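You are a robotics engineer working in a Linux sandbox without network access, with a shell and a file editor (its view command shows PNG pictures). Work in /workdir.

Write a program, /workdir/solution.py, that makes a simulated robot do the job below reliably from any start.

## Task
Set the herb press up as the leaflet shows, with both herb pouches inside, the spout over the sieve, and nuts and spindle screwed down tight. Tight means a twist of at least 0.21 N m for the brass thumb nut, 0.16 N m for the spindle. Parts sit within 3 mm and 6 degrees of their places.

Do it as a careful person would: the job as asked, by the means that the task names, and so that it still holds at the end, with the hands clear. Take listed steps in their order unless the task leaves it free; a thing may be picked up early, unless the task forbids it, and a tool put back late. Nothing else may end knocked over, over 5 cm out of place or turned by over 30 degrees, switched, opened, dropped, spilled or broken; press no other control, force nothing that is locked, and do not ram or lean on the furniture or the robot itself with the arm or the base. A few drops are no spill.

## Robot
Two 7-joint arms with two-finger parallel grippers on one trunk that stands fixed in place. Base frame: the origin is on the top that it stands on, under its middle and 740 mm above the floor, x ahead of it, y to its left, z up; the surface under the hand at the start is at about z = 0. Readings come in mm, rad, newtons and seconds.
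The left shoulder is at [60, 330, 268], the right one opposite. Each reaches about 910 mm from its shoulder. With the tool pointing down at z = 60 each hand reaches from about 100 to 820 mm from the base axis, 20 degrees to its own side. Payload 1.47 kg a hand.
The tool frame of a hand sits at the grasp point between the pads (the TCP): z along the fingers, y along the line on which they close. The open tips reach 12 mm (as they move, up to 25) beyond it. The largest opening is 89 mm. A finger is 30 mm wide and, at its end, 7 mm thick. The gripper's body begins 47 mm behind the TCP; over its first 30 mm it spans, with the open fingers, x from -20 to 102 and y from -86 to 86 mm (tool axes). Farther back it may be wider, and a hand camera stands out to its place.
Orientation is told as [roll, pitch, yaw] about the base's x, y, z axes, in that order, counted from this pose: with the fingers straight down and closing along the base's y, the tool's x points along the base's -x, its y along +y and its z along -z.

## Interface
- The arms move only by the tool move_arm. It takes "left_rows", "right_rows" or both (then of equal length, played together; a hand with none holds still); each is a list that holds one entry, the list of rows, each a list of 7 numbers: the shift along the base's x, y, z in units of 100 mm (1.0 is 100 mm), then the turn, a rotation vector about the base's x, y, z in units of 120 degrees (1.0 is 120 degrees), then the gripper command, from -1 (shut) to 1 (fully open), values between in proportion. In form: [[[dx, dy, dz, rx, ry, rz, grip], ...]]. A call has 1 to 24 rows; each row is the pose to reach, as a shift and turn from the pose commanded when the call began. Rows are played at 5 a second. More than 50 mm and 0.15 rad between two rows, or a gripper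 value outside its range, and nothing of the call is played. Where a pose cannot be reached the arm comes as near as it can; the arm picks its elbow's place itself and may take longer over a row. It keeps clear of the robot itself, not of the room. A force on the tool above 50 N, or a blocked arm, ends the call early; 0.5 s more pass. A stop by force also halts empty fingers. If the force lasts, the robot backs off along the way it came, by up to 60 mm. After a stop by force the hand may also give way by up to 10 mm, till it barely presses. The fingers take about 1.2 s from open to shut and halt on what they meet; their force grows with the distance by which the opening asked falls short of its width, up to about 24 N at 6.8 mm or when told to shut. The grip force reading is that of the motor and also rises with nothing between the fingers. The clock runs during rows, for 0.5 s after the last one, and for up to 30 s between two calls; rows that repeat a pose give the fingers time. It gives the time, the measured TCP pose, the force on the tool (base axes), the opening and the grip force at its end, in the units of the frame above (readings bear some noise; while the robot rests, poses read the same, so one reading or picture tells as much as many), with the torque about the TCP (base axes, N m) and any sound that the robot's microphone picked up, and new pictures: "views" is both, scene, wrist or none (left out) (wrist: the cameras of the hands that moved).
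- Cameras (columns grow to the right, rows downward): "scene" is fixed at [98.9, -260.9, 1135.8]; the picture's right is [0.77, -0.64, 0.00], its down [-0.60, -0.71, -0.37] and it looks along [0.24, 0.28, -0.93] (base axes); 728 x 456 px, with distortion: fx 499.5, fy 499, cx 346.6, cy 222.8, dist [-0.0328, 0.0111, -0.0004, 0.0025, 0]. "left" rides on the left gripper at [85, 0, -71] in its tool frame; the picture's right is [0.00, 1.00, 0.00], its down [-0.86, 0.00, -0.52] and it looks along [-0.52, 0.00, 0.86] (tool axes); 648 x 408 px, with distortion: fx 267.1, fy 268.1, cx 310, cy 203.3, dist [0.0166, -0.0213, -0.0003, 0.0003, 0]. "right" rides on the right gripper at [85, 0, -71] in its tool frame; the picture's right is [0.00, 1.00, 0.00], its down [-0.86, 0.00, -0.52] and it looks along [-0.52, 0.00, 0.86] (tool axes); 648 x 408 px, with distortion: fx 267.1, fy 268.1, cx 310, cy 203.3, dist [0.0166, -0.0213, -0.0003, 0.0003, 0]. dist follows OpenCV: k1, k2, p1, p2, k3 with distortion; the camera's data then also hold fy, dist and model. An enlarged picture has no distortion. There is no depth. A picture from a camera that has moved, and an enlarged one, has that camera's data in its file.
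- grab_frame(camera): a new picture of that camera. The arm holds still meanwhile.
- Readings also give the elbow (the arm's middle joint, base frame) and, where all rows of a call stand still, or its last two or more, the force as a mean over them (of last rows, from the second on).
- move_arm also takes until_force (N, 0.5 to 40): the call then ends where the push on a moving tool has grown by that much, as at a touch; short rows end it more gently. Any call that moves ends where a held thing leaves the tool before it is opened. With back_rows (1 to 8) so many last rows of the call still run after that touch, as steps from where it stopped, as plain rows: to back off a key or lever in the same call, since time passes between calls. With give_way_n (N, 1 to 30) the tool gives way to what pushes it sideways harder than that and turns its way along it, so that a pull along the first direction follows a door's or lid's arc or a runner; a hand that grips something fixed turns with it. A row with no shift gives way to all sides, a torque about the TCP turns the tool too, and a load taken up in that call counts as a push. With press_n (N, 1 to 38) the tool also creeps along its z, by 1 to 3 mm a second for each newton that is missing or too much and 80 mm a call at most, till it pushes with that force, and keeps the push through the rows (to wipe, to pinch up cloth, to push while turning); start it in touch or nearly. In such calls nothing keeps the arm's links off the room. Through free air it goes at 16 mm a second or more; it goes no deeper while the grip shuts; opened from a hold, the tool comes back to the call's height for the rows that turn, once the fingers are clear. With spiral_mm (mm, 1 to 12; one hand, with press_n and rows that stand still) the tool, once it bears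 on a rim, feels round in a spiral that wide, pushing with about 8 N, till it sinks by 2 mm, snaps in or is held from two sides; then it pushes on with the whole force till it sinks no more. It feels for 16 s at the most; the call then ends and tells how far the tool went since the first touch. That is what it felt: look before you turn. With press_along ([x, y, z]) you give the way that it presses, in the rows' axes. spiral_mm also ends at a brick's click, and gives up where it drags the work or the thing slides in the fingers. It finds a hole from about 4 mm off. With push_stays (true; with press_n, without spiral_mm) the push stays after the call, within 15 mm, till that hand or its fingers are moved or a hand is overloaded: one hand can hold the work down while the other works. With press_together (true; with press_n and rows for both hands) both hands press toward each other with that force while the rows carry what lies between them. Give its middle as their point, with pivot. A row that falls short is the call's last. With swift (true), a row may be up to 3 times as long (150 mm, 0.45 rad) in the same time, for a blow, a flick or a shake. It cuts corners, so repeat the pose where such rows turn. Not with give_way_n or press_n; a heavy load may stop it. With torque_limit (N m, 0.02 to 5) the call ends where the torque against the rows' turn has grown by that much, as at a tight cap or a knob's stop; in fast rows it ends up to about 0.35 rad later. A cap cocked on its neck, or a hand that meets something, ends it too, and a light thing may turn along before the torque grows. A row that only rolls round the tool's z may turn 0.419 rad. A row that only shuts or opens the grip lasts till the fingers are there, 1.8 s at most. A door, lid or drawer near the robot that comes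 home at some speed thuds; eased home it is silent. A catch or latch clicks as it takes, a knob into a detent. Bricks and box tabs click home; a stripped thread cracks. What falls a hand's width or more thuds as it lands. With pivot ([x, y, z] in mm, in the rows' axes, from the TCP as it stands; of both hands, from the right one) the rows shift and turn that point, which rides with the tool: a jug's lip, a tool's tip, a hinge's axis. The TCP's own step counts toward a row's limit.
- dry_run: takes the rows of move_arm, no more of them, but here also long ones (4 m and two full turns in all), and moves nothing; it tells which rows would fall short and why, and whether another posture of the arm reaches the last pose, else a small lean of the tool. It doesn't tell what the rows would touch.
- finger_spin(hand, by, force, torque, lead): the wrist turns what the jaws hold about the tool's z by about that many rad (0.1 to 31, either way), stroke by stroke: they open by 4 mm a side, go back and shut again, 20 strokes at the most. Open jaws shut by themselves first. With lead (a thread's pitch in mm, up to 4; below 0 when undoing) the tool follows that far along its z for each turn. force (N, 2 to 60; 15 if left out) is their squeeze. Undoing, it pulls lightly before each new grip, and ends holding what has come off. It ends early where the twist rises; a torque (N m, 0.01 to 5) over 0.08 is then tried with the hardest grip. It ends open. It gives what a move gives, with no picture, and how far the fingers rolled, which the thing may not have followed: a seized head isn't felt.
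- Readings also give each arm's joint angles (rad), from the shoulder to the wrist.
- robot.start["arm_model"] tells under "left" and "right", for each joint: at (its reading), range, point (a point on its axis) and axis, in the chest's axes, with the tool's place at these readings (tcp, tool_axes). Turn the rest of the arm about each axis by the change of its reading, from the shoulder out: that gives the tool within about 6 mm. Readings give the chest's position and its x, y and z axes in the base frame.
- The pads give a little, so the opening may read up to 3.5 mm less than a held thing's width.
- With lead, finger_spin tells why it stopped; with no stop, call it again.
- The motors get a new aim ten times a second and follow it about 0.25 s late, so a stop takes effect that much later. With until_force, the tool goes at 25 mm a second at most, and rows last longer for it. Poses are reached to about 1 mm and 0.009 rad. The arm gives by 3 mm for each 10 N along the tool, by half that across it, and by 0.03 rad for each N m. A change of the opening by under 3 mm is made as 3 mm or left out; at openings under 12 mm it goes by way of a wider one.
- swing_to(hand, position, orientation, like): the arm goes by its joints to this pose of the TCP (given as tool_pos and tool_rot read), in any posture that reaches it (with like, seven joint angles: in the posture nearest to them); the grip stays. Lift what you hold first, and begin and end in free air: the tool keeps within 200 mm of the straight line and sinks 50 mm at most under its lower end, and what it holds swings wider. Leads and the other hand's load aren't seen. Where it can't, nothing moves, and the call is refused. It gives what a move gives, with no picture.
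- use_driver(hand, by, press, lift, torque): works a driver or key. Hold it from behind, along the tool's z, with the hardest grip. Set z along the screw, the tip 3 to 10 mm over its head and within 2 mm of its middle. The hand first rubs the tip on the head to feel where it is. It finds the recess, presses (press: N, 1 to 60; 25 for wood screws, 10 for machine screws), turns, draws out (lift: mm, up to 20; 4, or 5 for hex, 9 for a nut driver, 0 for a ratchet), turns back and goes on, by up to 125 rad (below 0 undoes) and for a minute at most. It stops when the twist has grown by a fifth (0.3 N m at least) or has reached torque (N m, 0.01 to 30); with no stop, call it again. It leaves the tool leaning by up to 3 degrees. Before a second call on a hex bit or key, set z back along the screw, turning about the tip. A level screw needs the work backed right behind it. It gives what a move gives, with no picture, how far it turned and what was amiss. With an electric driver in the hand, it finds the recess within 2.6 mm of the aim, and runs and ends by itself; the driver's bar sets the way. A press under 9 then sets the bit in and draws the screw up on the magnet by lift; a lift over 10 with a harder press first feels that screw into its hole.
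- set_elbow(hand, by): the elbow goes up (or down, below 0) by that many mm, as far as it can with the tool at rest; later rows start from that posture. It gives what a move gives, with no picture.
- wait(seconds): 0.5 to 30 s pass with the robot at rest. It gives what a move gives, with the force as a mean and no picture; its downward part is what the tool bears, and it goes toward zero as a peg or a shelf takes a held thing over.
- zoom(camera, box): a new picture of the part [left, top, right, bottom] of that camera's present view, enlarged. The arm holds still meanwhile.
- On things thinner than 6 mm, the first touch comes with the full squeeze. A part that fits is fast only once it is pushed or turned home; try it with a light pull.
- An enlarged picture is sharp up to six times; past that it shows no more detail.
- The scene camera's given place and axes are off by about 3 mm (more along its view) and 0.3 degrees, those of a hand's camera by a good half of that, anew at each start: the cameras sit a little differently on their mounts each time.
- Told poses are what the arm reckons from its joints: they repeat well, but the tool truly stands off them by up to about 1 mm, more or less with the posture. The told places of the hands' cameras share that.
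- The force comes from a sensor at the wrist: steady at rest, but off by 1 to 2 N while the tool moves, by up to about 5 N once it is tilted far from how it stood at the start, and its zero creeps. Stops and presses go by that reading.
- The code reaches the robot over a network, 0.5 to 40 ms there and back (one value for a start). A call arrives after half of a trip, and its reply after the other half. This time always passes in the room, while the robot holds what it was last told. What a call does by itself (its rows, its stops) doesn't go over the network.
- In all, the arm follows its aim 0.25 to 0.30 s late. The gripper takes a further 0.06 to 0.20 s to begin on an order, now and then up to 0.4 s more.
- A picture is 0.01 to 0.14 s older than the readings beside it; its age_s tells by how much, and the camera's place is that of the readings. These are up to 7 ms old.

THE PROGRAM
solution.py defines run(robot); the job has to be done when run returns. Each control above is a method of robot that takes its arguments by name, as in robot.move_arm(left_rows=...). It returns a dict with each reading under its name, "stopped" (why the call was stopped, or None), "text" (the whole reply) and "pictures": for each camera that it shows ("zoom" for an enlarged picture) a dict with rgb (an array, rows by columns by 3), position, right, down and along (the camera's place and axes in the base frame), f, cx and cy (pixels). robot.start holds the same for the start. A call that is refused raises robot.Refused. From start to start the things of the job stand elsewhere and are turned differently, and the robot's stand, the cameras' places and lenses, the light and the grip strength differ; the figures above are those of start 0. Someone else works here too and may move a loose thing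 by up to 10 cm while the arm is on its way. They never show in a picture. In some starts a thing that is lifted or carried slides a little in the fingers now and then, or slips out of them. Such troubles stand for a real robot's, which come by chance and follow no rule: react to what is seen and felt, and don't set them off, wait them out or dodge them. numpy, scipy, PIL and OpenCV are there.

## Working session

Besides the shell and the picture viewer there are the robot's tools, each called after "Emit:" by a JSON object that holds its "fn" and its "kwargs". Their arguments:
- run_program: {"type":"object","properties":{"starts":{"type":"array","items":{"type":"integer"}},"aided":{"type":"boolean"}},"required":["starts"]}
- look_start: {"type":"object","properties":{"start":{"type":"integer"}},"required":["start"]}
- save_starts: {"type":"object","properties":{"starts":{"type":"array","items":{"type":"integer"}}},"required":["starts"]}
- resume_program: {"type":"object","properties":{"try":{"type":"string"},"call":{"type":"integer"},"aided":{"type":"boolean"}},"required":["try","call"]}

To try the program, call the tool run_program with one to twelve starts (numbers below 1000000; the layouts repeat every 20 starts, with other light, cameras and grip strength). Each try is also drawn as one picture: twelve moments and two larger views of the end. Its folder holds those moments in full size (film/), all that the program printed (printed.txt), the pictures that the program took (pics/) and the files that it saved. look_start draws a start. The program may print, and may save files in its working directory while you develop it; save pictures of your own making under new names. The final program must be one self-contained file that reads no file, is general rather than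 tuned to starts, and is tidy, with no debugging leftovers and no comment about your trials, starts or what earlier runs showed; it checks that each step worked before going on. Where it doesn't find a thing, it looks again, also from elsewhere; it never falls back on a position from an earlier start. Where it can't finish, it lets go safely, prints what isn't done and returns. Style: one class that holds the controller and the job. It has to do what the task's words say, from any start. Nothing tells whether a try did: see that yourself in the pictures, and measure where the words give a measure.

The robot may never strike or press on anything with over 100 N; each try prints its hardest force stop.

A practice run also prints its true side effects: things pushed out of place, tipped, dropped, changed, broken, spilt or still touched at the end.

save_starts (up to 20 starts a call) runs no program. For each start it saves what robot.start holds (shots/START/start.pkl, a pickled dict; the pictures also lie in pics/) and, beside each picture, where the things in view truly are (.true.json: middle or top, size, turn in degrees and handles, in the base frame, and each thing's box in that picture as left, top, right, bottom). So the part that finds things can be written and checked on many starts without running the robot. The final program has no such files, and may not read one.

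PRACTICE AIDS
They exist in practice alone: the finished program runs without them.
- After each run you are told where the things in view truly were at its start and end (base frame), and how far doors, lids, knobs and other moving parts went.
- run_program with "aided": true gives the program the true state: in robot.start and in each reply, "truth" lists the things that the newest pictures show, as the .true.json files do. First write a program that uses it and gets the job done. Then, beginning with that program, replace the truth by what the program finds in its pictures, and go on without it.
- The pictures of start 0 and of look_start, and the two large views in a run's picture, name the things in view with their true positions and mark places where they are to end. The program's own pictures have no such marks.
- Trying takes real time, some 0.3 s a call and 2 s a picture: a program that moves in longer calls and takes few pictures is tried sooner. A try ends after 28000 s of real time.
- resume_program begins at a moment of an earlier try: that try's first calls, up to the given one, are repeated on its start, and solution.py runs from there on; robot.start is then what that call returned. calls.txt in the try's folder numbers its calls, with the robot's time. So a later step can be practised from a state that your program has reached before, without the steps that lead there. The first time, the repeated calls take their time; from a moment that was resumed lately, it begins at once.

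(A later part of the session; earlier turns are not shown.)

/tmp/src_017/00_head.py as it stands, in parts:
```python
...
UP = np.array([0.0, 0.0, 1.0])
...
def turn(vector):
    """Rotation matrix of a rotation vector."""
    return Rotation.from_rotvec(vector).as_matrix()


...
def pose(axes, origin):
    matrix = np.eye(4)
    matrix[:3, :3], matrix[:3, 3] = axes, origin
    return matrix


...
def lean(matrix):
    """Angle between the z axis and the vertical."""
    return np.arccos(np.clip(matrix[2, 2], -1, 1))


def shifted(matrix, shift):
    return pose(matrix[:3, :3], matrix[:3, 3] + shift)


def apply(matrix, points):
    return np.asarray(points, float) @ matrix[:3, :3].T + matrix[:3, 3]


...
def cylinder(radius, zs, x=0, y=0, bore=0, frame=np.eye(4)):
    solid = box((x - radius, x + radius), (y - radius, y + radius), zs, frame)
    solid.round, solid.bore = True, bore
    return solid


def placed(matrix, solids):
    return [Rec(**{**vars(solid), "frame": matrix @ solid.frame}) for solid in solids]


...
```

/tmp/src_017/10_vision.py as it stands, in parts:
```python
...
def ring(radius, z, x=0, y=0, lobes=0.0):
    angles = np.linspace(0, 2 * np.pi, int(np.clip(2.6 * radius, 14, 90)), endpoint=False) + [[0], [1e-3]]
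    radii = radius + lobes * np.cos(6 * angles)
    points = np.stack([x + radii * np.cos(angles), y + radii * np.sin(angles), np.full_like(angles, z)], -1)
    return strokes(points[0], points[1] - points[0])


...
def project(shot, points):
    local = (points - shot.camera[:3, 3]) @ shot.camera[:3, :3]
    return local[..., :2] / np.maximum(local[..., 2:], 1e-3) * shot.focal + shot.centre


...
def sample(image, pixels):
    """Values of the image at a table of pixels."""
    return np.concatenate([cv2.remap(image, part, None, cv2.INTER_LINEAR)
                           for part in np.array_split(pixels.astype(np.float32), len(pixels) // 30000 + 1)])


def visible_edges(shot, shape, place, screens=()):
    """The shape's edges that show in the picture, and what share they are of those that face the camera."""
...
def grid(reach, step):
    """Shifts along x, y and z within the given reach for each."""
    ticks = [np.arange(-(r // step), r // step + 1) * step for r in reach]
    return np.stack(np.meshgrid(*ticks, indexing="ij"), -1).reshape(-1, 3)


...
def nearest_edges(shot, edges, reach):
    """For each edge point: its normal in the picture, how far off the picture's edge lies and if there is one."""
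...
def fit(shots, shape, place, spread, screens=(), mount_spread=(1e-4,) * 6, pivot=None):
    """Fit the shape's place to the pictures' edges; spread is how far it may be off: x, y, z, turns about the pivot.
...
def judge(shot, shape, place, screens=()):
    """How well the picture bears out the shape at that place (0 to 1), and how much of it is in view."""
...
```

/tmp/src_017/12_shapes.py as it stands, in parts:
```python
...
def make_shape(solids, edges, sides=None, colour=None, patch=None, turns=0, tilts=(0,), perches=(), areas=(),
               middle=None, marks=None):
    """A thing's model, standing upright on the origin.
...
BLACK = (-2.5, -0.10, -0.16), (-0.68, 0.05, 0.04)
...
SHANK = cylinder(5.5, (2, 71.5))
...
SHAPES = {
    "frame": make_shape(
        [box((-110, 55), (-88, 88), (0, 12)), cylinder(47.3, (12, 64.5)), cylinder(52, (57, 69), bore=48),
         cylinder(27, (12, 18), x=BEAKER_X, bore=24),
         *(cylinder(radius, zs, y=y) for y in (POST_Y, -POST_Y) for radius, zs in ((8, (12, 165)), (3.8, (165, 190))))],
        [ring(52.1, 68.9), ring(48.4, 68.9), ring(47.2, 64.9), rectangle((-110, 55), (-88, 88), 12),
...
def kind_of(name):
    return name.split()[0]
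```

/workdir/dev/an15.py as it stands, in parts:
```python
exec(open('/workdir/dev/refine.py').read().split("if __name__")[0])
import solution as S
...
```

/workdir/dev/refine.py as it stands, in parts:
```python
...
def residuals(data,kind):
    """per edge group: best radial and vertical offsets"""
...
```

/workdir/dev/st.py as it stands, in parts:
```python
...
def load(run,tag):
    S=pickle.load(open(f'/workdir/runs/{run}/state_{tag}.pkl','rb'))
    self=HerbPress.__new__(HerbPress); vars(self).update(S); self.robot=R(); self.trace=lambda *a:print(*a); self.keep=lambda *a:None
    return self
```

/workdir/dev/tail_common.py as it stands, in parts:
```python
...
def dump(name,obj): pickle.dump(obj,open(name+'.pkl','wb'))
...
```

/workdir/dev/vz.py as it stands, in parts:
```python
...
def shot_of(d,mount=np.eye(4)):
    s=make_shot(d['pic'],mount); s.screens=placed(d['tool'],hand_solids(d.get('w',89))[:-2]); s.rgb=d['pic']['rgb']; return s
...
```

View /workdir/dev/a.png

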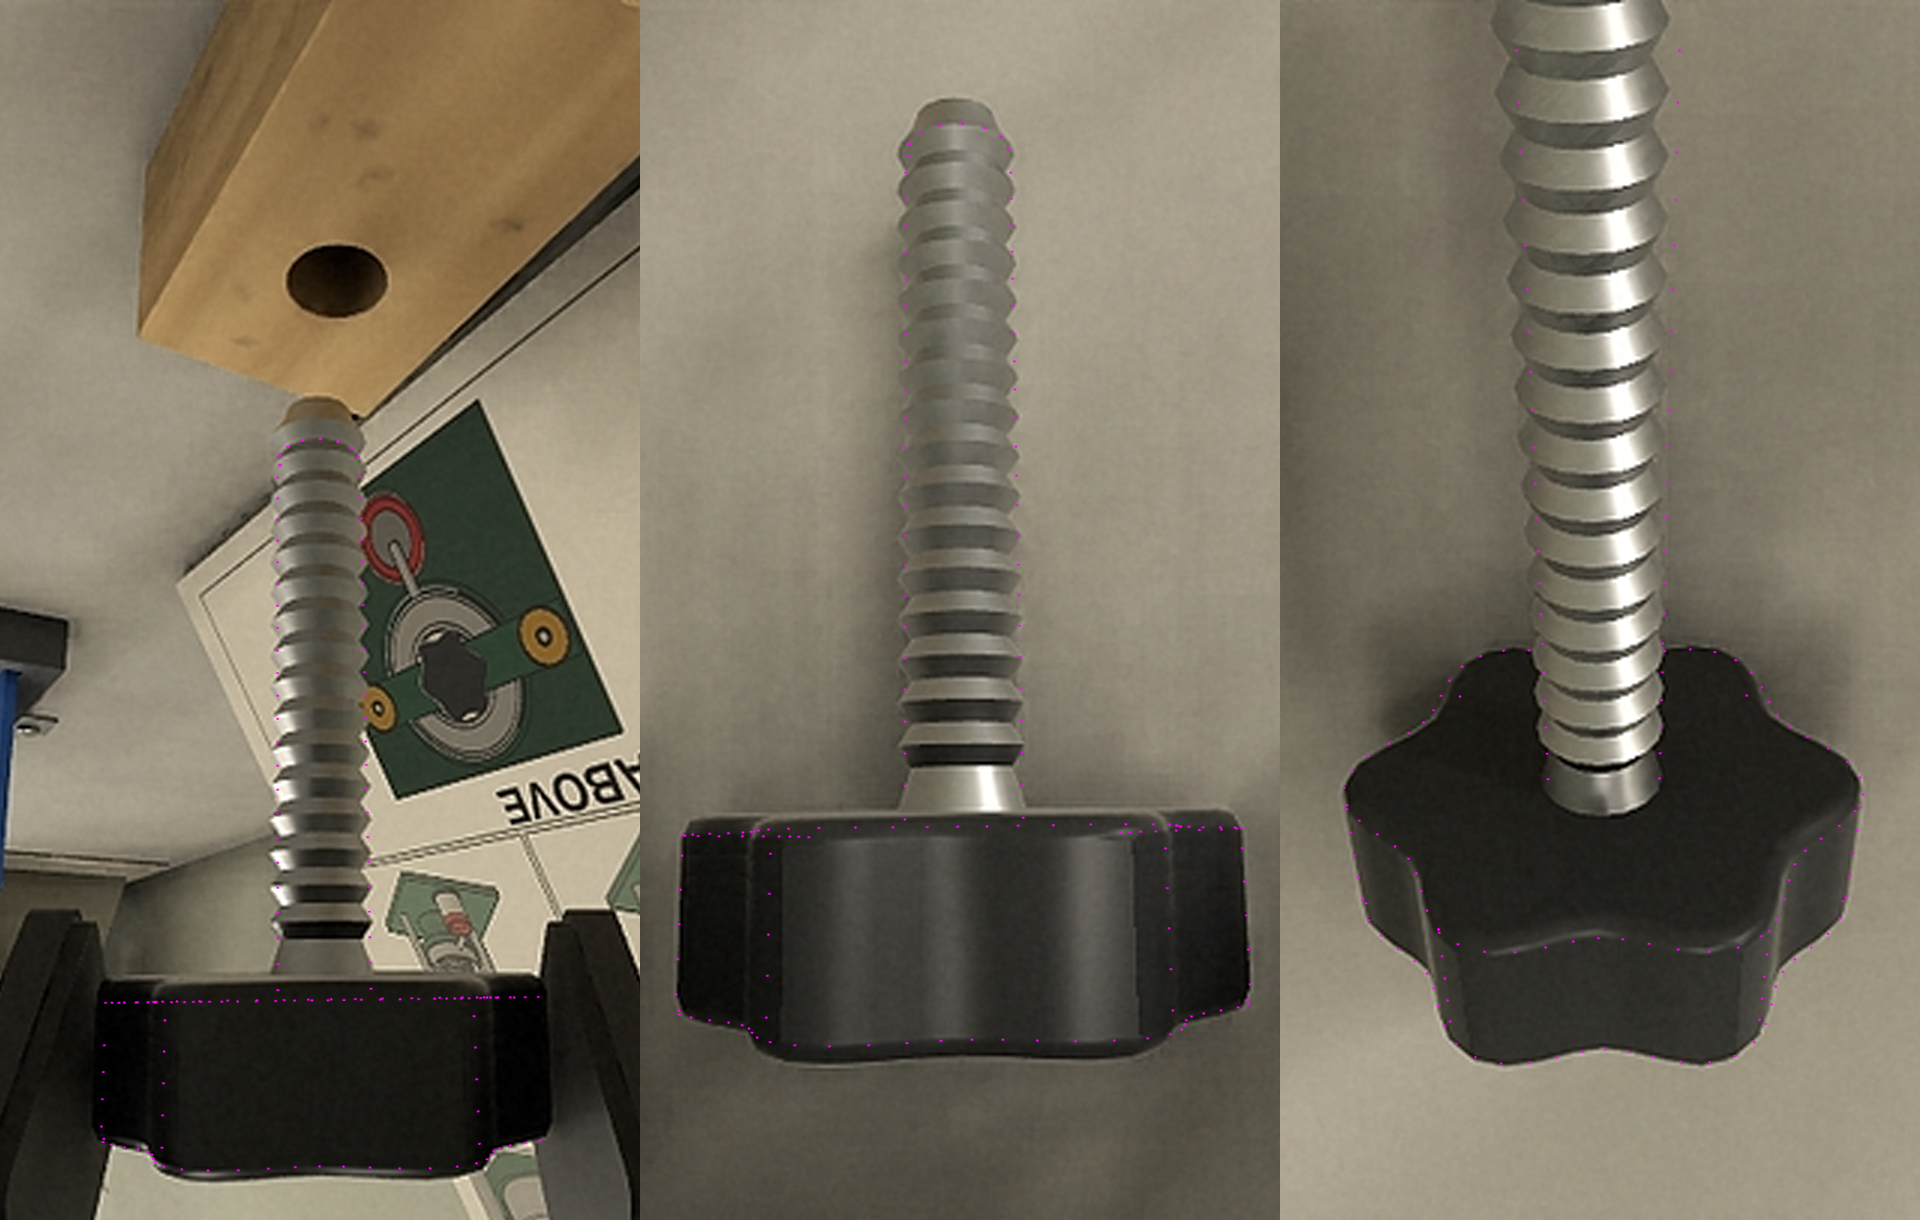

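```bash
cd /workdir && cat dev/refine.py | head -50; ls runs/*/kept.pkl | wc -l; du -sh runs; cat > dev/spin_set.py <<'EOF'
# collect all shots in which the spindle was sighted or looked for
exec(open('/workdir/dev/vz.py').read())
out=[]
for f in sorted(glob.glob('/workdir/runs/*/kept.pkl')):
    run=f.split('/')[-2]
    if run<'010': continue
    K=pickle.load(open(f,'rb'))
    for i,d in enumerate(K):
        it=[P for n,P in d['items'] if n=='spindle']
        if it:
            held=d.get('held'); P=it[0]
            kind='hand' if held and held['name']=='spindle' else 'thread' if P[2,3]>100 else 'lying' if lean(P)>0.5 else 'hole'
            out.append(dict(d,run=run,i=i,kind=kind,P=P)); print(run,i,kind,P[:3,3].round(),round(np.degrees(lean(P))))
    del K
pickle.dump(out,open('/workdir/dev/spin.pkl','wb'))
EOF
python dev/spin_set.py | awk '{printf "%s %s %s %s; ", $1,$2,$3,$NF} END{print ""}'
```

```text
# refine.py kind runs... : least-squares r,z of given rings over all kept sightings
exec(open('/workdir/dev/vz.py').read())
def collect(kind,runs,limit=60):
    out=[]
    for run in runs:
        for f in glob.glob(f'/workdir/runs/{run}/kept.pkl'):
            for d in pickle.load(open(f,'rb')):
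                for n,P in d['items']:
                    if kind_of(n)!=kind: continue
                    allp=dict(d['places']); allp.update(dict(d['items']))
                    if d['held'] and d['held']['name'] not in dict(d['items']): allp[d['held']['name']]=d['tool']@d['held']['place']
                    out.append((d,P,[x for m,Q in allp.items() if m!=n for x in placed(Q,SHAPES[kind_of(m)].solids)]))
    idx=np.random.default_rng(0).permutation(len(out))[:limit]
    return [(shot_of(out[i][0],out[i][0]['mount']),)+out[i][1:] for i in idx]
def peaks(data,kind,x,y,rr,zz,top=5):
    sh=SHAPES[kind]; rs=np.arange(*rr,0.1); zs=np.arange(*zz,0.2); A=np.zeros((len(zs),len(rs))); N=A.copy()
    a=np.linspace(0,6.283,60,endpoint=False); u=np.c_[np.cos(a),np.sin(a),0*a]
    for s,P,scr in data:
        g=s.image
        for i,z in enumerate(zs):
            if i%5==0: ok=in_view(s,apply(P,u*np.mean(rr)+[x,y,z]),scr+placed(P,[so for so in sh.solids if so.frame[2,3]-so.half[2]>z+3]))
            if ok.sum()<4: continue
            v=sample(g,project(s,apply(P,rs[:,None,None]*u[ok]+[x,y,z])))
            A[i]+=np.minimum(np.linalg.norm(np.gradient(v,axis=0),axis=2),0.04).sum(1); N[i]+=ok.sum()
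    A/=N.clip(1)
    pk=sorted([(round(A[i,j]*1000,1),round(rs[j],1),round(zs[i],1)) for i,j in zip(*np.nonzero(A==ndimage.maximum_filter(A,(9,7))))],reverse=True)[:top]
    print(kind,(x,y),'power,r,z:',[tuple(map(float,p)) for p in pk])
    return cv2.resize(cv2.applyColorMap((A/A.max()*255).astype(np.uint8)[::-1],cv2.COLORMAP_TURBO),(320,300),interpolation=cv2.INTER_NEAREST)
def refit(data,kind,spread=(2,2,2,.01,.01,.01)):
    return [(s,fit([s],SHAPES[kind],fit([s],SHAPES[kind],P,spread,scr),spread,scr),scr) for s,P,scr in data]
def residuals(data,kind):
    """per edge group: best radial and vertical offsets"""
    sh=SHAPES[kind]
    for gi,g in enumerate(sh.edges):
        R=[];M=[];tot=0
        one=Rec(**{**vars(sh),'edges':[g],'sides':[]}); c=g[0].mean(0)
        for s,P,scr in data:
            try: e,_=visible_edges(s,one,P,scr)
            except Exception: continue
            if e.shape[1]<3: continue
            W=apply(P,e); n,off,ok=nearest_edges(s,W,2.5); tot+=len(ok)
            rad=np.cross(e[1]-e[0],UP)*10; rad*=np.sign(((e[0]-c)*rad).sum(1))[:,None]
            u=project(s,W[0]); cols=[((project(s,apply(P,e[0]+0.1*d))-u)*n).sum(1)*10 for d in (rad,UP,np.eye(3)[0],np.eye(3)[1])]
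            R.append(np.array(cols).T[ok]); M.append(off[ok])
        if not R: continue
        R=np.vstack(R); M=np.concatenate(M); x=np.zeros(4)
        for _ in range(10):
            w=1/(1+(M-R@x)**2); x=np.linalg.solve(R.T@(R*w[:,None])+np.eye(4),R.T@(w*M))
        print(f'{kind} edge {gi} centre {c} r {np.linalg.norm(g[0]-c,axis=1).mean():.1f}: dr,dz,dx,dy',x,'found',round(len(M)/tot,2),'rms',np.sqrt(np.median((M-R@x)**2)).round(2))
if __name__=='__main__':
31
2.8G	runs
010_start12 26 hole 4; 010_start12 27 hole 4; 010_start12 28 hand 0; 010_start12 29 thread 0; 011_start4 71 lying 88; 011_start4 72 lying 89; 011_start6 70 lying 87; 011_start6 71 lying 88; 011_start6 72 lying 88; 011_start6 73 lying 88; 011_start6 74 lying 88; 011_start6 75 lying 88; 011_start6 76 lying 88; 011_start6 77 lying 88; 011_start6 78 lying 88; 011_start6 79 lying 88; 012_start12 65 hole 1; 012_start12 66 hole 0; 012_start12 67 hand 1; 012_start12 68 thread 0; 012_start12 69 thread 0; 012_start12 70 thread 0; 012_start4 70 lying 86; 012_start4 71 lying 88; 012_start4 72 hand 0; 012_start4 73 hole 1; 012_start4 74 hole 1; 012_start4 75 hand 1; 012_start4 76 thread 1; 012_start4 77 thread 0; 012_start4 78 thread 0; 012_start6 89 lying 87; 012_start6 90 lying 88; 012_start6 91 hand 1; 012_start6 92 hole 1; 012_start6 93 hole 1; 012_start6 94 hand 1; 012_start6 95 thread 0; 012_start6 96 thread 0; 012_start6 97 thread 0; 016_start12 43 hole 1; 016_start12 44 hole 1; 017_start10 75 lying 90; 017_start10 76 lying 89; 017_start10 77 hand 89; 017_start10 90 lying 87; 017_start10 91 lying 87; 017_start10 92 hand 1; 017_start10 93 hand 1; 017_start10 94 hand 1; 017_start17 69 lying 88; 017_start17 70 lying 88; 017_start17 71 hand 89; 017_start19 71 lying 90; 017_start19 72 lying 88; 017_start19 73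 hand 89; 017_start19 86 lying 90; 017_start19 87 lying 90; 017_start19 88 hand 1; 017_start19 89 hole 1; 017_start19 90 hole 1; 017_start19 91 hand 1; 017_start19 92 thread 0; 017_start19 93 thread 0; 017_start19 94 thread 0; 017_start3 74 lying 89; 017_start3 75 lying 89; 017_start3 76 hand 1; 017_start3 77 hole 1; 017_start3 78 hole 1; 017_start3 79 hand 1; 017_start3 80 thread 0; 017_start3 81 thread 0; 017_start3 82 thread 0; 
```

```bash
cd /workdir && cat > dev/sp1.py <<'EOF'
exec(open('/workdir/dev/refine.py').read().split("if __name__")[0])
D=pickle.load(open('/workdir/dev/spin.pkl','rb'))
D=[d for d in D if not (d['run']=='011_start6' and d['i']>71)]
def model(z0=70.6,z1=87.4,r=23.3,lobes=2.3,crest=6,tip=4.2,side=5.4,lr=5,lc=21):
    LOBES=[cylinder(lr,(72,86),lc*np.cos(k*np.pi/3),lc*np.sin(k*np.pi/3)) for k in range(6)]; SHANK=cylinder(side,(2,70))
    return make_shape([SHANK,cylinder(21.2,(71,87)),*LOBES],
      [ring(r,z1,lobes=lobes),ring(r,z0,lobes=lobes),ring(tip,0),np.hstack([ring(crest,z) for z in range(4,65,4)])],sides=[SHANK,*LOBES],colour=BLACK,patch=ring(11,79),turns=1,
      areas=SHAPES['spindle'].areas,tilts=(90,180),middle=79*UP)
def screens_of(d):
    allp=dict(d['places']); allp.update(dict(d['items']))
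    return [x for m,Q in allp.items() if m!='spindle' for x in placed(Q,SHAPES[kind_of(m)].solids)]
def swing(shot,shape,place,reach,screens=()):
    edges,_=visible_edges(shot,shape,place,screens)
    tries=grid((reach,reach,0),0.016); tries=tries[np.linalg.norm(tries,axis=1)<=reach]
    best=(-9,None)
    for dz in (-1.5,-0.75,0,0.75,1.5):
        R=turn(tries); moved=(edges[0]-shape.middle)@np.swapaxes(R,1,2)+shape.middle+dz*UP
        W=apply(place,edges); first,second=project(shot,W); angle=2*np.arctan2(*(second-first).T[::-1])
        v=sample(shot.field,project(shot,apply(place,moved))); sc=-(v[...,0]*np.cos(angle)+v[...,1]*np.sin(angle)).mean(1)
        k=sc.argmax()
        if sc[k]>best[0]: best=(sc[k],place@pose(R[k],shape.middle+dz*UP-R[k]@shape.middle))
    return best[1]
if __name__=='__main__':
    SHAPES['spindle']=sh=model(); data=[]
    for d in D:
        s=shot_of(d,d['mount']); scr=screens_of(d); P=d['P']
        for it in range(2):
            P=swing(s,sh,P,0.25 if d['kind'] in('lying','hand') and not it else 0.05,scr); P=fit([s],sh,P,(2,2,2,.05,.05,.05),scr)
        sc=judge(s,sh,P,scr)[0]; d['Q']=P
        print(d['run'],d['i'],d['kind'],'lean %.1f'%np.degrees(lean(P)),'tip moved',(P-d['P'])[:3,3].round(1),'knob',apply(P,sh.middle).round(1),'mid',apply(P,44*UP).round(1),'yaw %.1f'%np.degrees(np.arctan2(P[1,2],P[0,2])),round(sc,2))
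        if sc>0.55 and d['kind'] in('lying','hand'): data.append((s,P,scr))
    residuals(data,'spindle'); pickle.dump([d['Q'] for d in D],open('/tmp/q.pkl','wb'))
EOF
python dev/sp1.py
```

```text
010_start12 26 hole lean 1.4 tip moved [ 3.  -2.4 -2.2] knob [ 485.8 -349.3   80.9] mid [ 485.1 -348.8   45.9] yaw -33.2 0.84
010_start12 27 hole lean 1.1 tip moved [ 5.9 -4.2 -1.4] knob [ 484.9 -348.9   81.6] mid [ 485.5 -349.1   46.6] yaw 162.6 0.73
010_start12 28 hand lean 5.0 tip moved [ 7.4  1.6 -0.8] knob [395.  -59.6 282.2] mid [397.9 -58.8 247.4] yaw -164.2 0.6
010_start12 29 thread lean 1.7 tip moved [ 0.1  2.2 -2.2] knob [392.9 -58.7 228.9] mid [392.9 -57.6 193.9] yaw -86.0 0.27
011_start4 71 lying lean 90.3 tip moved [-3.4  3.9  2.2] knob [ 176.6 -235.7   21. ] mid [ 141.7 -238.1   21.2] yaw 3.9 0.64
011_start4 72 lying lean 88.7 tip moved [-0.4 -0.5 -0.6] knob [ 176.  -235.7   22.2] mid [ 141.  -237.8   21.4] yaw 3.3 0.84
011_start6 70 lying lean 88.8 tip moved [ 0.1 -0.7  3.5] knob [512.9  25.1  23.7] mid [502.1  -8.2  23. ] yaw 72.0 0.73
011_start6 71 lying lean 89.2 tip moved [ 0.2 -0.7  3.2] knob [509.   25.3  23.4] mid [500.5  -8.6  22.9] yaw 76.0 0.74
012_start12 65 hole lean 1.1 tip moved [-2.1 -2.  -1.9] knob [ 485.8 -350.1   80.8] mid [ 485.2 -350.3   45.8] yaw 18.1 0.83
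012_start12 66 hole lean 0.7 tip moved [-0.8 -0.3 -1.1] knob [ 486.3 -349.8   81.7] mid [ 485.9 -349.9   46.7] yaw 20.6 0.74
012_start12 67 hand lean 0.9 tip moved [-0.  -0.3 -1.5] knob [399.3 -60.7 284.4] mid [399.  -60.4 249.4] yaw -45.6 0.65
012_start12 68 thread lean 1.9 tip moved [-1.3 -0.7 -1.7] knob [397.5 -59.7 249.7] mid [396.7 -60.5 214.7] yaw 48.4 0.76
012_start12 69 thread lean 1.3 tip moved [-1.  -0.6 -0.5] knob [396.4 -62.  249.5] mid [395.9 -62.6 214.5] yaw 49.6 0.69
012_start12 70 thread lean 1.8 tip moved [ 2.3  2.4 -2.1] knob [397.2 -60.3 232.5] mid [398.  -59.7 197.5] yaw -143.3 0.82
012_start4 70 lying lean 90.3 tip moved [-3.3 -0.7  3.9] knob [ 175.8 -235.6   20.8] mid [ 140.9 -238.2   21. ] yaw 4.2 0.66
012_start4 71 lying lean 89.5 tip moved [-1.   2.5  2. ] knob [ 176.1 -235.3   22.5] mid [ 141.2 -238.2   22.2] yaw 4.8 0.8
012_start4 72 hand lean 3.6 tip moved [ 5.2  1.8 -0.8] knob [ 486.  -349.5  130.7] mid [ 488.  -348.5   95.8] yaw -154.0 0.78
012_start4 73 hole lean 1.8 tip moved [ 2.3  3.9 -2.5] knob [ 486.3 -348.1   80.2] mid [ 487.  -347.3   45.2] yaw -130.7 0.84
012_start4 74 hole lean 4.0 tip moved [-2.9 -2.6 -0.4] knob [ 486.  -348.1   82.1] mid [ 484.6 -350.1   47.2] yaw 54.1 0.73
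012_start4 75 hand lean 1.3 tip moved [ 0.9 -0.1 -1.6] knob [399.5 -61.7 284.1] mid [399.4 -60.9 249.1] yaw -81.4 0.64
012_start4 76 thread lean 0.5 tip moved [-0.3 -0.2 -0.9] knob [395.5 -59.8 249.2] mid [395.6 -60.1 214.2] yaw 119.7 0.74
012_start4 77 thread lean 2.3 tip moved [-2.1 -1.9 -0.9] knob [395.6 -59.8 249.4] mid [394.9 -60.9 214.4] yaw 55.9 0.73
012_start4 78 thread lean 1.4 tip moved [-2.1 -0.1 -1.4] knob [393.9 -60.5 231.8] mid [393.  -60.6 196.8] yaw 5.3 0.85
012_start6 89 lying lean 89.5 tip moved [-0.1 -1.   2.6] knob [512.9  24.6  22. ] mid [502.2  -8.7  21.7] yaw 72.2 0.73
012_start6 90 lying lean 91.0 tip moved [ 0.1 -1.   3.3] knob [512.7  24.6  20.7] mid [502.1  -8.7  21.4] yaw 72.3 0.74
012_start6 91 hand lean 2.7 tip moved [-1.5 -0.1 -1.6] knob [ 485.2 -350.3  132.3] mid [ 483.7 -349.7   97.4] yaw -21.4 0.78
012_start6 92 hole lean 2.0 tip moved [-2.8  3.4 -2.8] knob [ 484.5 -349.9   79.9] mid [ 484.1 -348.8   44.9] yaw -70.0 0.82
012_start6 93 hole lean 4.0 tip moved [ 1.6 -3.7 -0.6] knob [ 484.6 -349.8   81.9] mid [ 486.  -351.8   47. ] yaw 126.5 0.71
012_start6 94 hand lean 3.3 tip moved [-3.4 -0.  -0.4] knob [396.8 -60.2 283.6] mid [394.8 -60.1 248.7] yaw -2.3 0.57
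012_start6 95 thread lean 2.2 tip moved [-2.2 -1.7 -0.9] knob [396.1 -59.9 248.8] mid [395.3 -61.  213.9] yaw 51.3 0.72
012_start6 96 thread lean 1.5 tip moved [ 0.9  2.  -1.5] knob [396.  -60.  248.4] mid [396.6 -59.2 213.5] yaw -127.6 0.78
012_start6 97 thread lean 1.6 tip moved [-2.2  0.  -1.4] knob [394.4 -60.6 231.9] mid [393.5 -60.6 196.9] yaw 0.2 0.84
016_start12 43 hole lean 4.1 tip moved [-4.   1.3 -0.9] knob [ 486.8 -350.1   81.7] mid [ 484.7 -348.9   46.8] yaw -30.4 0.72
016_start12 44 hole lean 1.9 tip moved [-1.8  0.4 -0.3] knob [ 485.6 -349.8   83.1] mid [ 484.7 -349.1   48.1] yaw -36.9 0.67
017_start10 75 lying lean 89.3 tip moved [ 0.8  1.1 -1. ] knob [ 263.2 -353.7   21.7] mid [ 287.  -379.3   21.3] yaw 132.9 0.71
017_start10 76 lying lean 89.5 tip moved [0.2 0.4 0.8] knob [ 263.5 -353.6   21.9] mid [ 287.4 -379.2   21.6] yaw 132.9 0.67
017_start10 77 hand lean 89.9 tip moved [-0.5  1.2  1.1] knob [ 289.6 -225.1  101.7] mid [ 314.6 -249.6  101.6] yaw 135.5 0.59
017_start10 90 lying lean 90.6 tip moved [1.8 0.3 2.1] knob [ 290.4 -224.9   20.4] mid [ 315.1 -249.6   20.7] yaw 135.1 0.62
017_start10 91 lying lean 89.8 tip moved [ 0.7 -0.3  3.3] knob [ 290.4 -224.7   22. ] mid [ 315.1 -249.5   21.8] yaw 135.0 0.68
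017_start10 92 hand lean 2.2 tip moved [-0.6  1.1 -0.5] knob [ 437.6 -305.   131.9] mid [ 436.5 -304.2   96.9] yaw -39.7 0.6
017_start10 93 hand lean 3.2 tip moved [-3.   5.2 -2. ] knob [ 435.7 -302.7  130.3] mid [ 434.5 -301.1   95.3] yaw -52.8 0.64
017_start10 94 hand lean 0.8 tip moved [ 0.1 -0.2  0.1] knob [ 436.3 -303.6  132.5] mid [ 435.8 -303.5   97.5] yaw -3.5 0.56
017_start17 69 lying lean 90.4 tip moved [1.8 1.6 1.8] knob [ 440.2 -473.9   21.2] mid [ 419.8 -445.5   21.4] yaw -54.4 0.68
017_start17 70 lying lean 90.4 tip moved [-4.6 -2.3  3.5] knob [ 439.8 -473.3   21.2] mid [ 419.4 -444.8   21.4] yaw -54.4 0.71
017_start17 71 hand lean 89.4 tip moved [ 4.9 -6.2  0.7] knob [336.4  77.8 101.8] mid [311.8  52.9 101.4] yaw 45.1 0.39
017_start19 71 lying lean 89.6 tip moved [-0.8  0.1 -1.4] knob [ 395.2 -435.4   21.7] mid [ 430.1 -434.3   21.4] yaw -178.2 0.77
017_start19 72 lying lean 90.8 tip moved [-0.8  0.4  2. ] knob [ 395.1 -435.6   21.4] mid [ 430.  -434.4   21.9] yaw -178.0 0.76
017_start19 73 hand lean 90.3 tip moved [-0.2 -0.6  1.1] knob [270.3 104.2 100.6] mid [270.3 139.2 100.8] yaw -90.1 0.71
017_start19 86 lying lean 90.6 tip moved [ 0.5  1.7 -0.8] knob [270.3 107.   20.3] mid [270.5 142.   20.6] yaw -90.4 0.74
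017_start19 87 lying lean 89.5 tip moved [0.1 0.2 0.2] knob [270.4 106.4  22.2] mid [270.5 141.4  21.9] yaw -90.2 0.81
017_start19 88 hand lean 1.4 tip moved [-0.5 -0.1 -0.3] knob [ 436.8 -399.8  130.7] mid [ 436.8 -400.7   95.8] yaw 90.1 0.62
017_start19 89 hole lean 1.4 tip moved [ 1.3  3.4 -1.9] knob [ 436.9 -398.8   81. ] mid [ 437.3 -398.    46. ] yaw -120.5 0.85
017_start19 90 hole lean 3.9 tip moved [-2.4 -2.5 -0.3] knob [ 437.3 -398.5   82.6] mid [ 435.7 -400.2   47.7] yaw 46.2 0.73
017_start19 91 hand lean 3.1 tip moved [-1.4  0.8 -1.1] knob [ 348.2 -109.8  285.2] mid [ 346.4 -109.1  250.2] yaw -20.7 0.6
017_start19 92 thread lean 2.4 tip moved [-2.2 -2.8 -0.4] knob [ 347.5 -108.6  249.4] mid [ 346.7 -109.8  214.5] yaw 58.3 0.76
017_start19 93 thread lean 2.0 tip moved [ 1.  -1.6 -1.4] knob [ 346.4 -108.1  249.7] mid [ 347.  -109.2  214.7] yaw 119.1 0.77
017_start19 94 thread lean 1.2 tip moved [-1.3  0.4 -1. ] knob [ 345.9 -109.   232.6] mid [ 345.2 -108.8  197.6] yaw -14.3 0.84
017_start3 74 lying lean 90.6 tip moved [0.7 1.5 0.1] knob [ 452.1 -151.8   20.3] mid [ 474.  -124.5   20.6] yaw -128.7 0.68
017_start3 75 lying lean 90.1 tip moved [-0.3  0.2  2.4] knob [ 451.6 -152.4   22.2] mid [ 473.5 -125.    22.2] yaw -128.7 0.8
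017_start3 76 hand lean 0.1 tip moved [-1.1  0.1 -0.2] knob [486.1 -49.4 132. ] mid [486.1 -49.5  97. ] yaw 144.5 0.74
017_start3 77 hole lean 1.3 tip moved [-0.8  3.2 -2. ] knob [486.1 -49.1  80.8] mid [485.9 -48.4  45.9] yaw -70.0 0.86
017_start3 78 hole lean 3.8 tip moved [ 1.3 -3.3 -0.3] knob [486.1 -48.6  82.3] mid [486.8 -50.8  47.4] yaw 107.3 0.73
017_start3 79 hand lean 0.5 tip moved [ 0.6  0.3 -1.4] knob [399.7 237.  283.5] mid [399.6 237.2 248.5] yaw -74.6 0.63
017_start3 80 thread lean 3.1 tip moved [-3.9 -0.3 -0.9] knob [398.3 239.4 251.6] mid [396.4 239.3 216.7] yaw 3.8 0.76
017_start3 81 thread lean 3.1 tip moved [-4.1 -0.6 -0.8] knob [398.5 239.2 251.6] mid [396.6 239.1 216.7] yaw 4.1 0.77
017_start3 82 thread lean 1.5 tip moved [ 0.5  1.5 -0.8] knob [397.7 239.7 232.6] mid [397.9 240.6 197.6] yaw -105.8 0.82
spindle edge 0 centre [-0.   0.  87.4] r 23.3: dr,dz,dx,dy [-0.02 -0.03  0.01  0.01] found 0.96 rms 0.53
spindle edge 1 centre [-0.   0.  70.6] r 23.3: dr,dz,dx,dy [-0.07 -0.03 -0.06 -0.04] found 0.94 rms 0.58
spindle edge 2 centre [-0.  0.  0.] r 4.2: dr,dz,dx,dy [-0.15 -0.07  0.03  0.01] found 0.93 rms 0.33
spindle edge 3 centre [-0. -0. 34.] r 17.6: dr,dz,dx,dy [-0.01 -0.   -0.02 -0.01] found 0.93 rms 0.33<string>:108: RuntimeWarning: Mean of empty slice.
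numpy/_core/_methods.py:144: RuntimeWarning: invalid value encountered in scalar divide
  ret = ret.dtype.type(ret / rcount)
```

```bash
cd /workdir && cat > dev/sp2.py <<'EOF'
exec(open('/workdir/dev/sp1.py').read().split("if __name__")[0])
Q=pickle.load(open('/tmp/q.pkl','rb'))
def model2(z0,z1,r,lobes,crest,tip,first,pitch,side,lr,lc,tz):
    LOBES=[cylinder(lr,(72,86),lc*np.cos(k*np.pi/3),lc*np.sin(k*np.pi/3)) for k in range(6)]; SHANK=cylinder(side,(2,70))
    return make_shape([SHANK,cylinder(21.0,(71,87)),*LOBES],
      [ring(r,z1,lobes=lobes),ring(r,z0,lobes=lobes),ring(tip,tz),np.hstack([ring(crest,first+k*pitch) for k in range(16)])],sides=[SHANK,*LOBES],colour=BLACK,patch=ring(11,79),turns=1,
      areas=SHAPES['spindle'].areas,tilts=(90,180),middle=79*UP)
data=[]
for d,P in zip(D,Q):
    if d['kind']=='lying' or (d['kind']=='hole' and d['run']>'011'):
        k=apply(P,79*UP); ray=k-d['pic']['position']; h=23 if d['kind']=='lying' else 83
        P=shifted(P,ray*(h-k[2])/ray[2]); ax=P[:3,2]*([1,1,0] if h==23 else [0,0,1]); R=turn(np.cross(P[:3,2],ax/np.linalg.norm(ax))); k=apply(P,79*UP)
        data.append([shot_of(d,d['mount']),pose(R,k-R@k)@P,screens_of(d),h])
p=dict(z0=70.7,z1=87.3,r=23.0,lobes=2.3,crest=5.9,tip=4.1,first=4.7,pitch=3.95,side=5.4,lr=5,lc=20.8,tz=0.7)
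def total(p,refit=False):
    sh=model2(**p); t=0
    for x in data:
        s,P,scr,h=x
        if refit:
            sp=(1,1,0.15,0.004,0.004,0.03) if h==23 else (1,1,.15,.01,.01,.05); x[1]=P=fit([s],sh,P,sp,scr)
        e,_=visible_edges(s,sh,P,scr); n,off,ok=nearest_edges(s,apply(P,e),2.0); t+=(ok*np.exp(-off**2/1.5)).mean()
    return t/len(data)
for it in range(4):
    best=total(p,True)
    for k,st in dict(z0=.2,z1=.2,r=.1,lobes=.1,crest=.1,tip=.15,first=.15,pitch=.008,lr=.3,lc=.15,tz=.3).items():
        for sg in (1,-1):
            while True:
                q=dict(p); q[k]+=sg*st
                if k=='pitch': q['first']-=sg*st*10
                if k=='lr': q['lc']-=sg*st
                v=total(q)
                if v>best+2e-4: best,p=v,q
                else: break
    print(round(best,3),{k:round(v,2) for k,v in p.items()},flush=True)
print([round(apply(x[1],79*UP)[2],1) for x in data])
EOF
python dev/sp2.py
```

```text
Traceback (most recent call last):
  File "/workdir/dev/sp2.py", line 1, in <module>
    exec(open('/workdir/dev/sp1.py').read().split("if __name__")[0])
    ~~~~^^^^^^^^^^^^^^^^^^^^^^^^^^^^^^^^^^^^^^^^^^^^^^^^^^^^^^^^^^^^
  File "<string>", line 1
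    exec(open('/workdir/dev/refine.py').read().split("
                                                     ^
SyntaxError: unterminated string literal (detected at line 1)
```

```bash
cd /workdir && sed -i '1s/.*/exec(open("\/workdir\/dev\/sp1.py").read().rsplit("if __name__",1)[0])/' dev/sp2.py && python dev/sp2.py
```

```text
0.654 {'z0': 71.7, 'z1': 87.1, 'r': 23.0, 'lobes': 2.3, 'crest': 5.9, 'tip': 4.1, 'first': 4.62, 'pitch': 3.96, 'side': 5.4, 'lr': 5, 'lc': 20.65, 'tz': 0.7}
0.705 {'z0': 71.7, 'z1': 87.1, 'r': 23.0, 'lobes': 2.3, 'crest': 5.9, 'tip': 4.1, 'first': 4.54, 'pitch': 3.97, 'side': 5.4, 'lr': 5.9, 'lc': 19.75, 'tz': 0.7}
0.717 {'z0': 71.7, 'z1': 87.1, 'r': 23.0, 'lobes': 2.3, 'crest': 5.9, 'tip': 4.1, 'first': 4.54, 'pitch': 3.97, 'side': 5.4, 'lr': 5.9, 'lc': 19.75, 'tz': 0.7}
0.723 {'z0': 71.7, 'z1': 87.1, 'r': 23.0, 'lobes': 2.4, 'crest': 5.9, 'tip': 4.1, 'first': 4.54, 'pitch': 3.97, 'side': 5.4, 'lr': 5.9, 'lc': 19.75, 'tz': 0.7}
[np.float64(22.9), np.float64(23.0), np.float64(23.0), np.float64(23.1), np.float64(83.0), np.float64(83.0), np.float64(22.9), np.float64(22.9), np.float64(83.0), np.float64(82.9), np.float64(23.0), np.float64(23.0), np.float64(83.0), np.float64(82.9), np.float64(82.9), np.float64(83.0), np.float64(23.0), np.float64(22.6), np.float64(23.0), np.float64(23.0), np.float64(23.0), np.float64(22.9), np.float64(23.1), np.float64(22.8), np.float64(23.0), np.float64(22.9), np.float64(83.0), np.float64(83.0), np.float64(23.0), np.float64(22.7), np.float64(83.1), np.float64(82.9)]
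```

```bash
cd /workdir; wc -l src/*.py; ls dev runs | head -150
```

```text
  142 src/00_head.py
  220 src/10_vision.py
  175 src/12_shapes.py
  140 src/14_steps.py
  321 src/20_arm.py
  149 src/30_survey.py
  146 src/40_sight.py
  357 src/50_job.py
 1650 total
dev:
a.png
an1.py
an10.py
an11.py
an12.py
an13.py
an14.py
an15.py
an16.py
an17.py
an18.py
an2.py
an3.py
an4.py
an5.py
an6.py
an7.py
an8.py
an9.py
b.png
base0.py
both.sh
c.png
callno.py
d.png
data.py
ed.py
ev_survey.py
fake.py
geo.py
geo1.py
geo2.py
geo3.py
geo4.py
geo5.py
geo6.py
geo7.py
geo8.py
lay.py
lg.sh
lint.py
ml.pkl
mont.py
mr.pkl
multi.py
ovl.py
places0.pkl
places1.pkl
places11.pkl
places12.pkl
places16.pkl
places17.pkl
places2.pkl
places3.pkl
places4.pkl
places6.pkl
places8.pkl
places9.pkl
refine.py
room.py
sc0.png
sc12.png
sc16.png
sc4.png
sc8.png
show.py
sp1.py
sp2.py
spin.pkl
spin_set.py
st.py
t_flip.py
t_job.py
t_nudge.py
t_plan.py
t_right.py
t_survey.py
t_tip.py
t_x.py
tail_common.py
tri.py
vz.py

runs:
002_start5
003_start5
004_start19
005_start1
006_start0
006_start11
006_start12
006_start16
006_start3
006_start8
007_start0
007_start1
007_start11
007_start12
007_start16
007_start17
007_start2
007_start3
007_start4
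007_start6
007_start8
007_start9
008_start0
009_start0
009_start1
009_start12
009_start6
010_start12
010_start14
010_start4
010_start6
011_start12
011_start14
011_start4
011_start6
012_start12
012_start14
012_start4
012_start6
013_start14
014_start14
015_start12
015_start14
015_start4
015_start6
016_start12
016_start14
016_start4
016_start6
017_start0
017_start10
017_start16
017_start17
017_start19
017_start3
```

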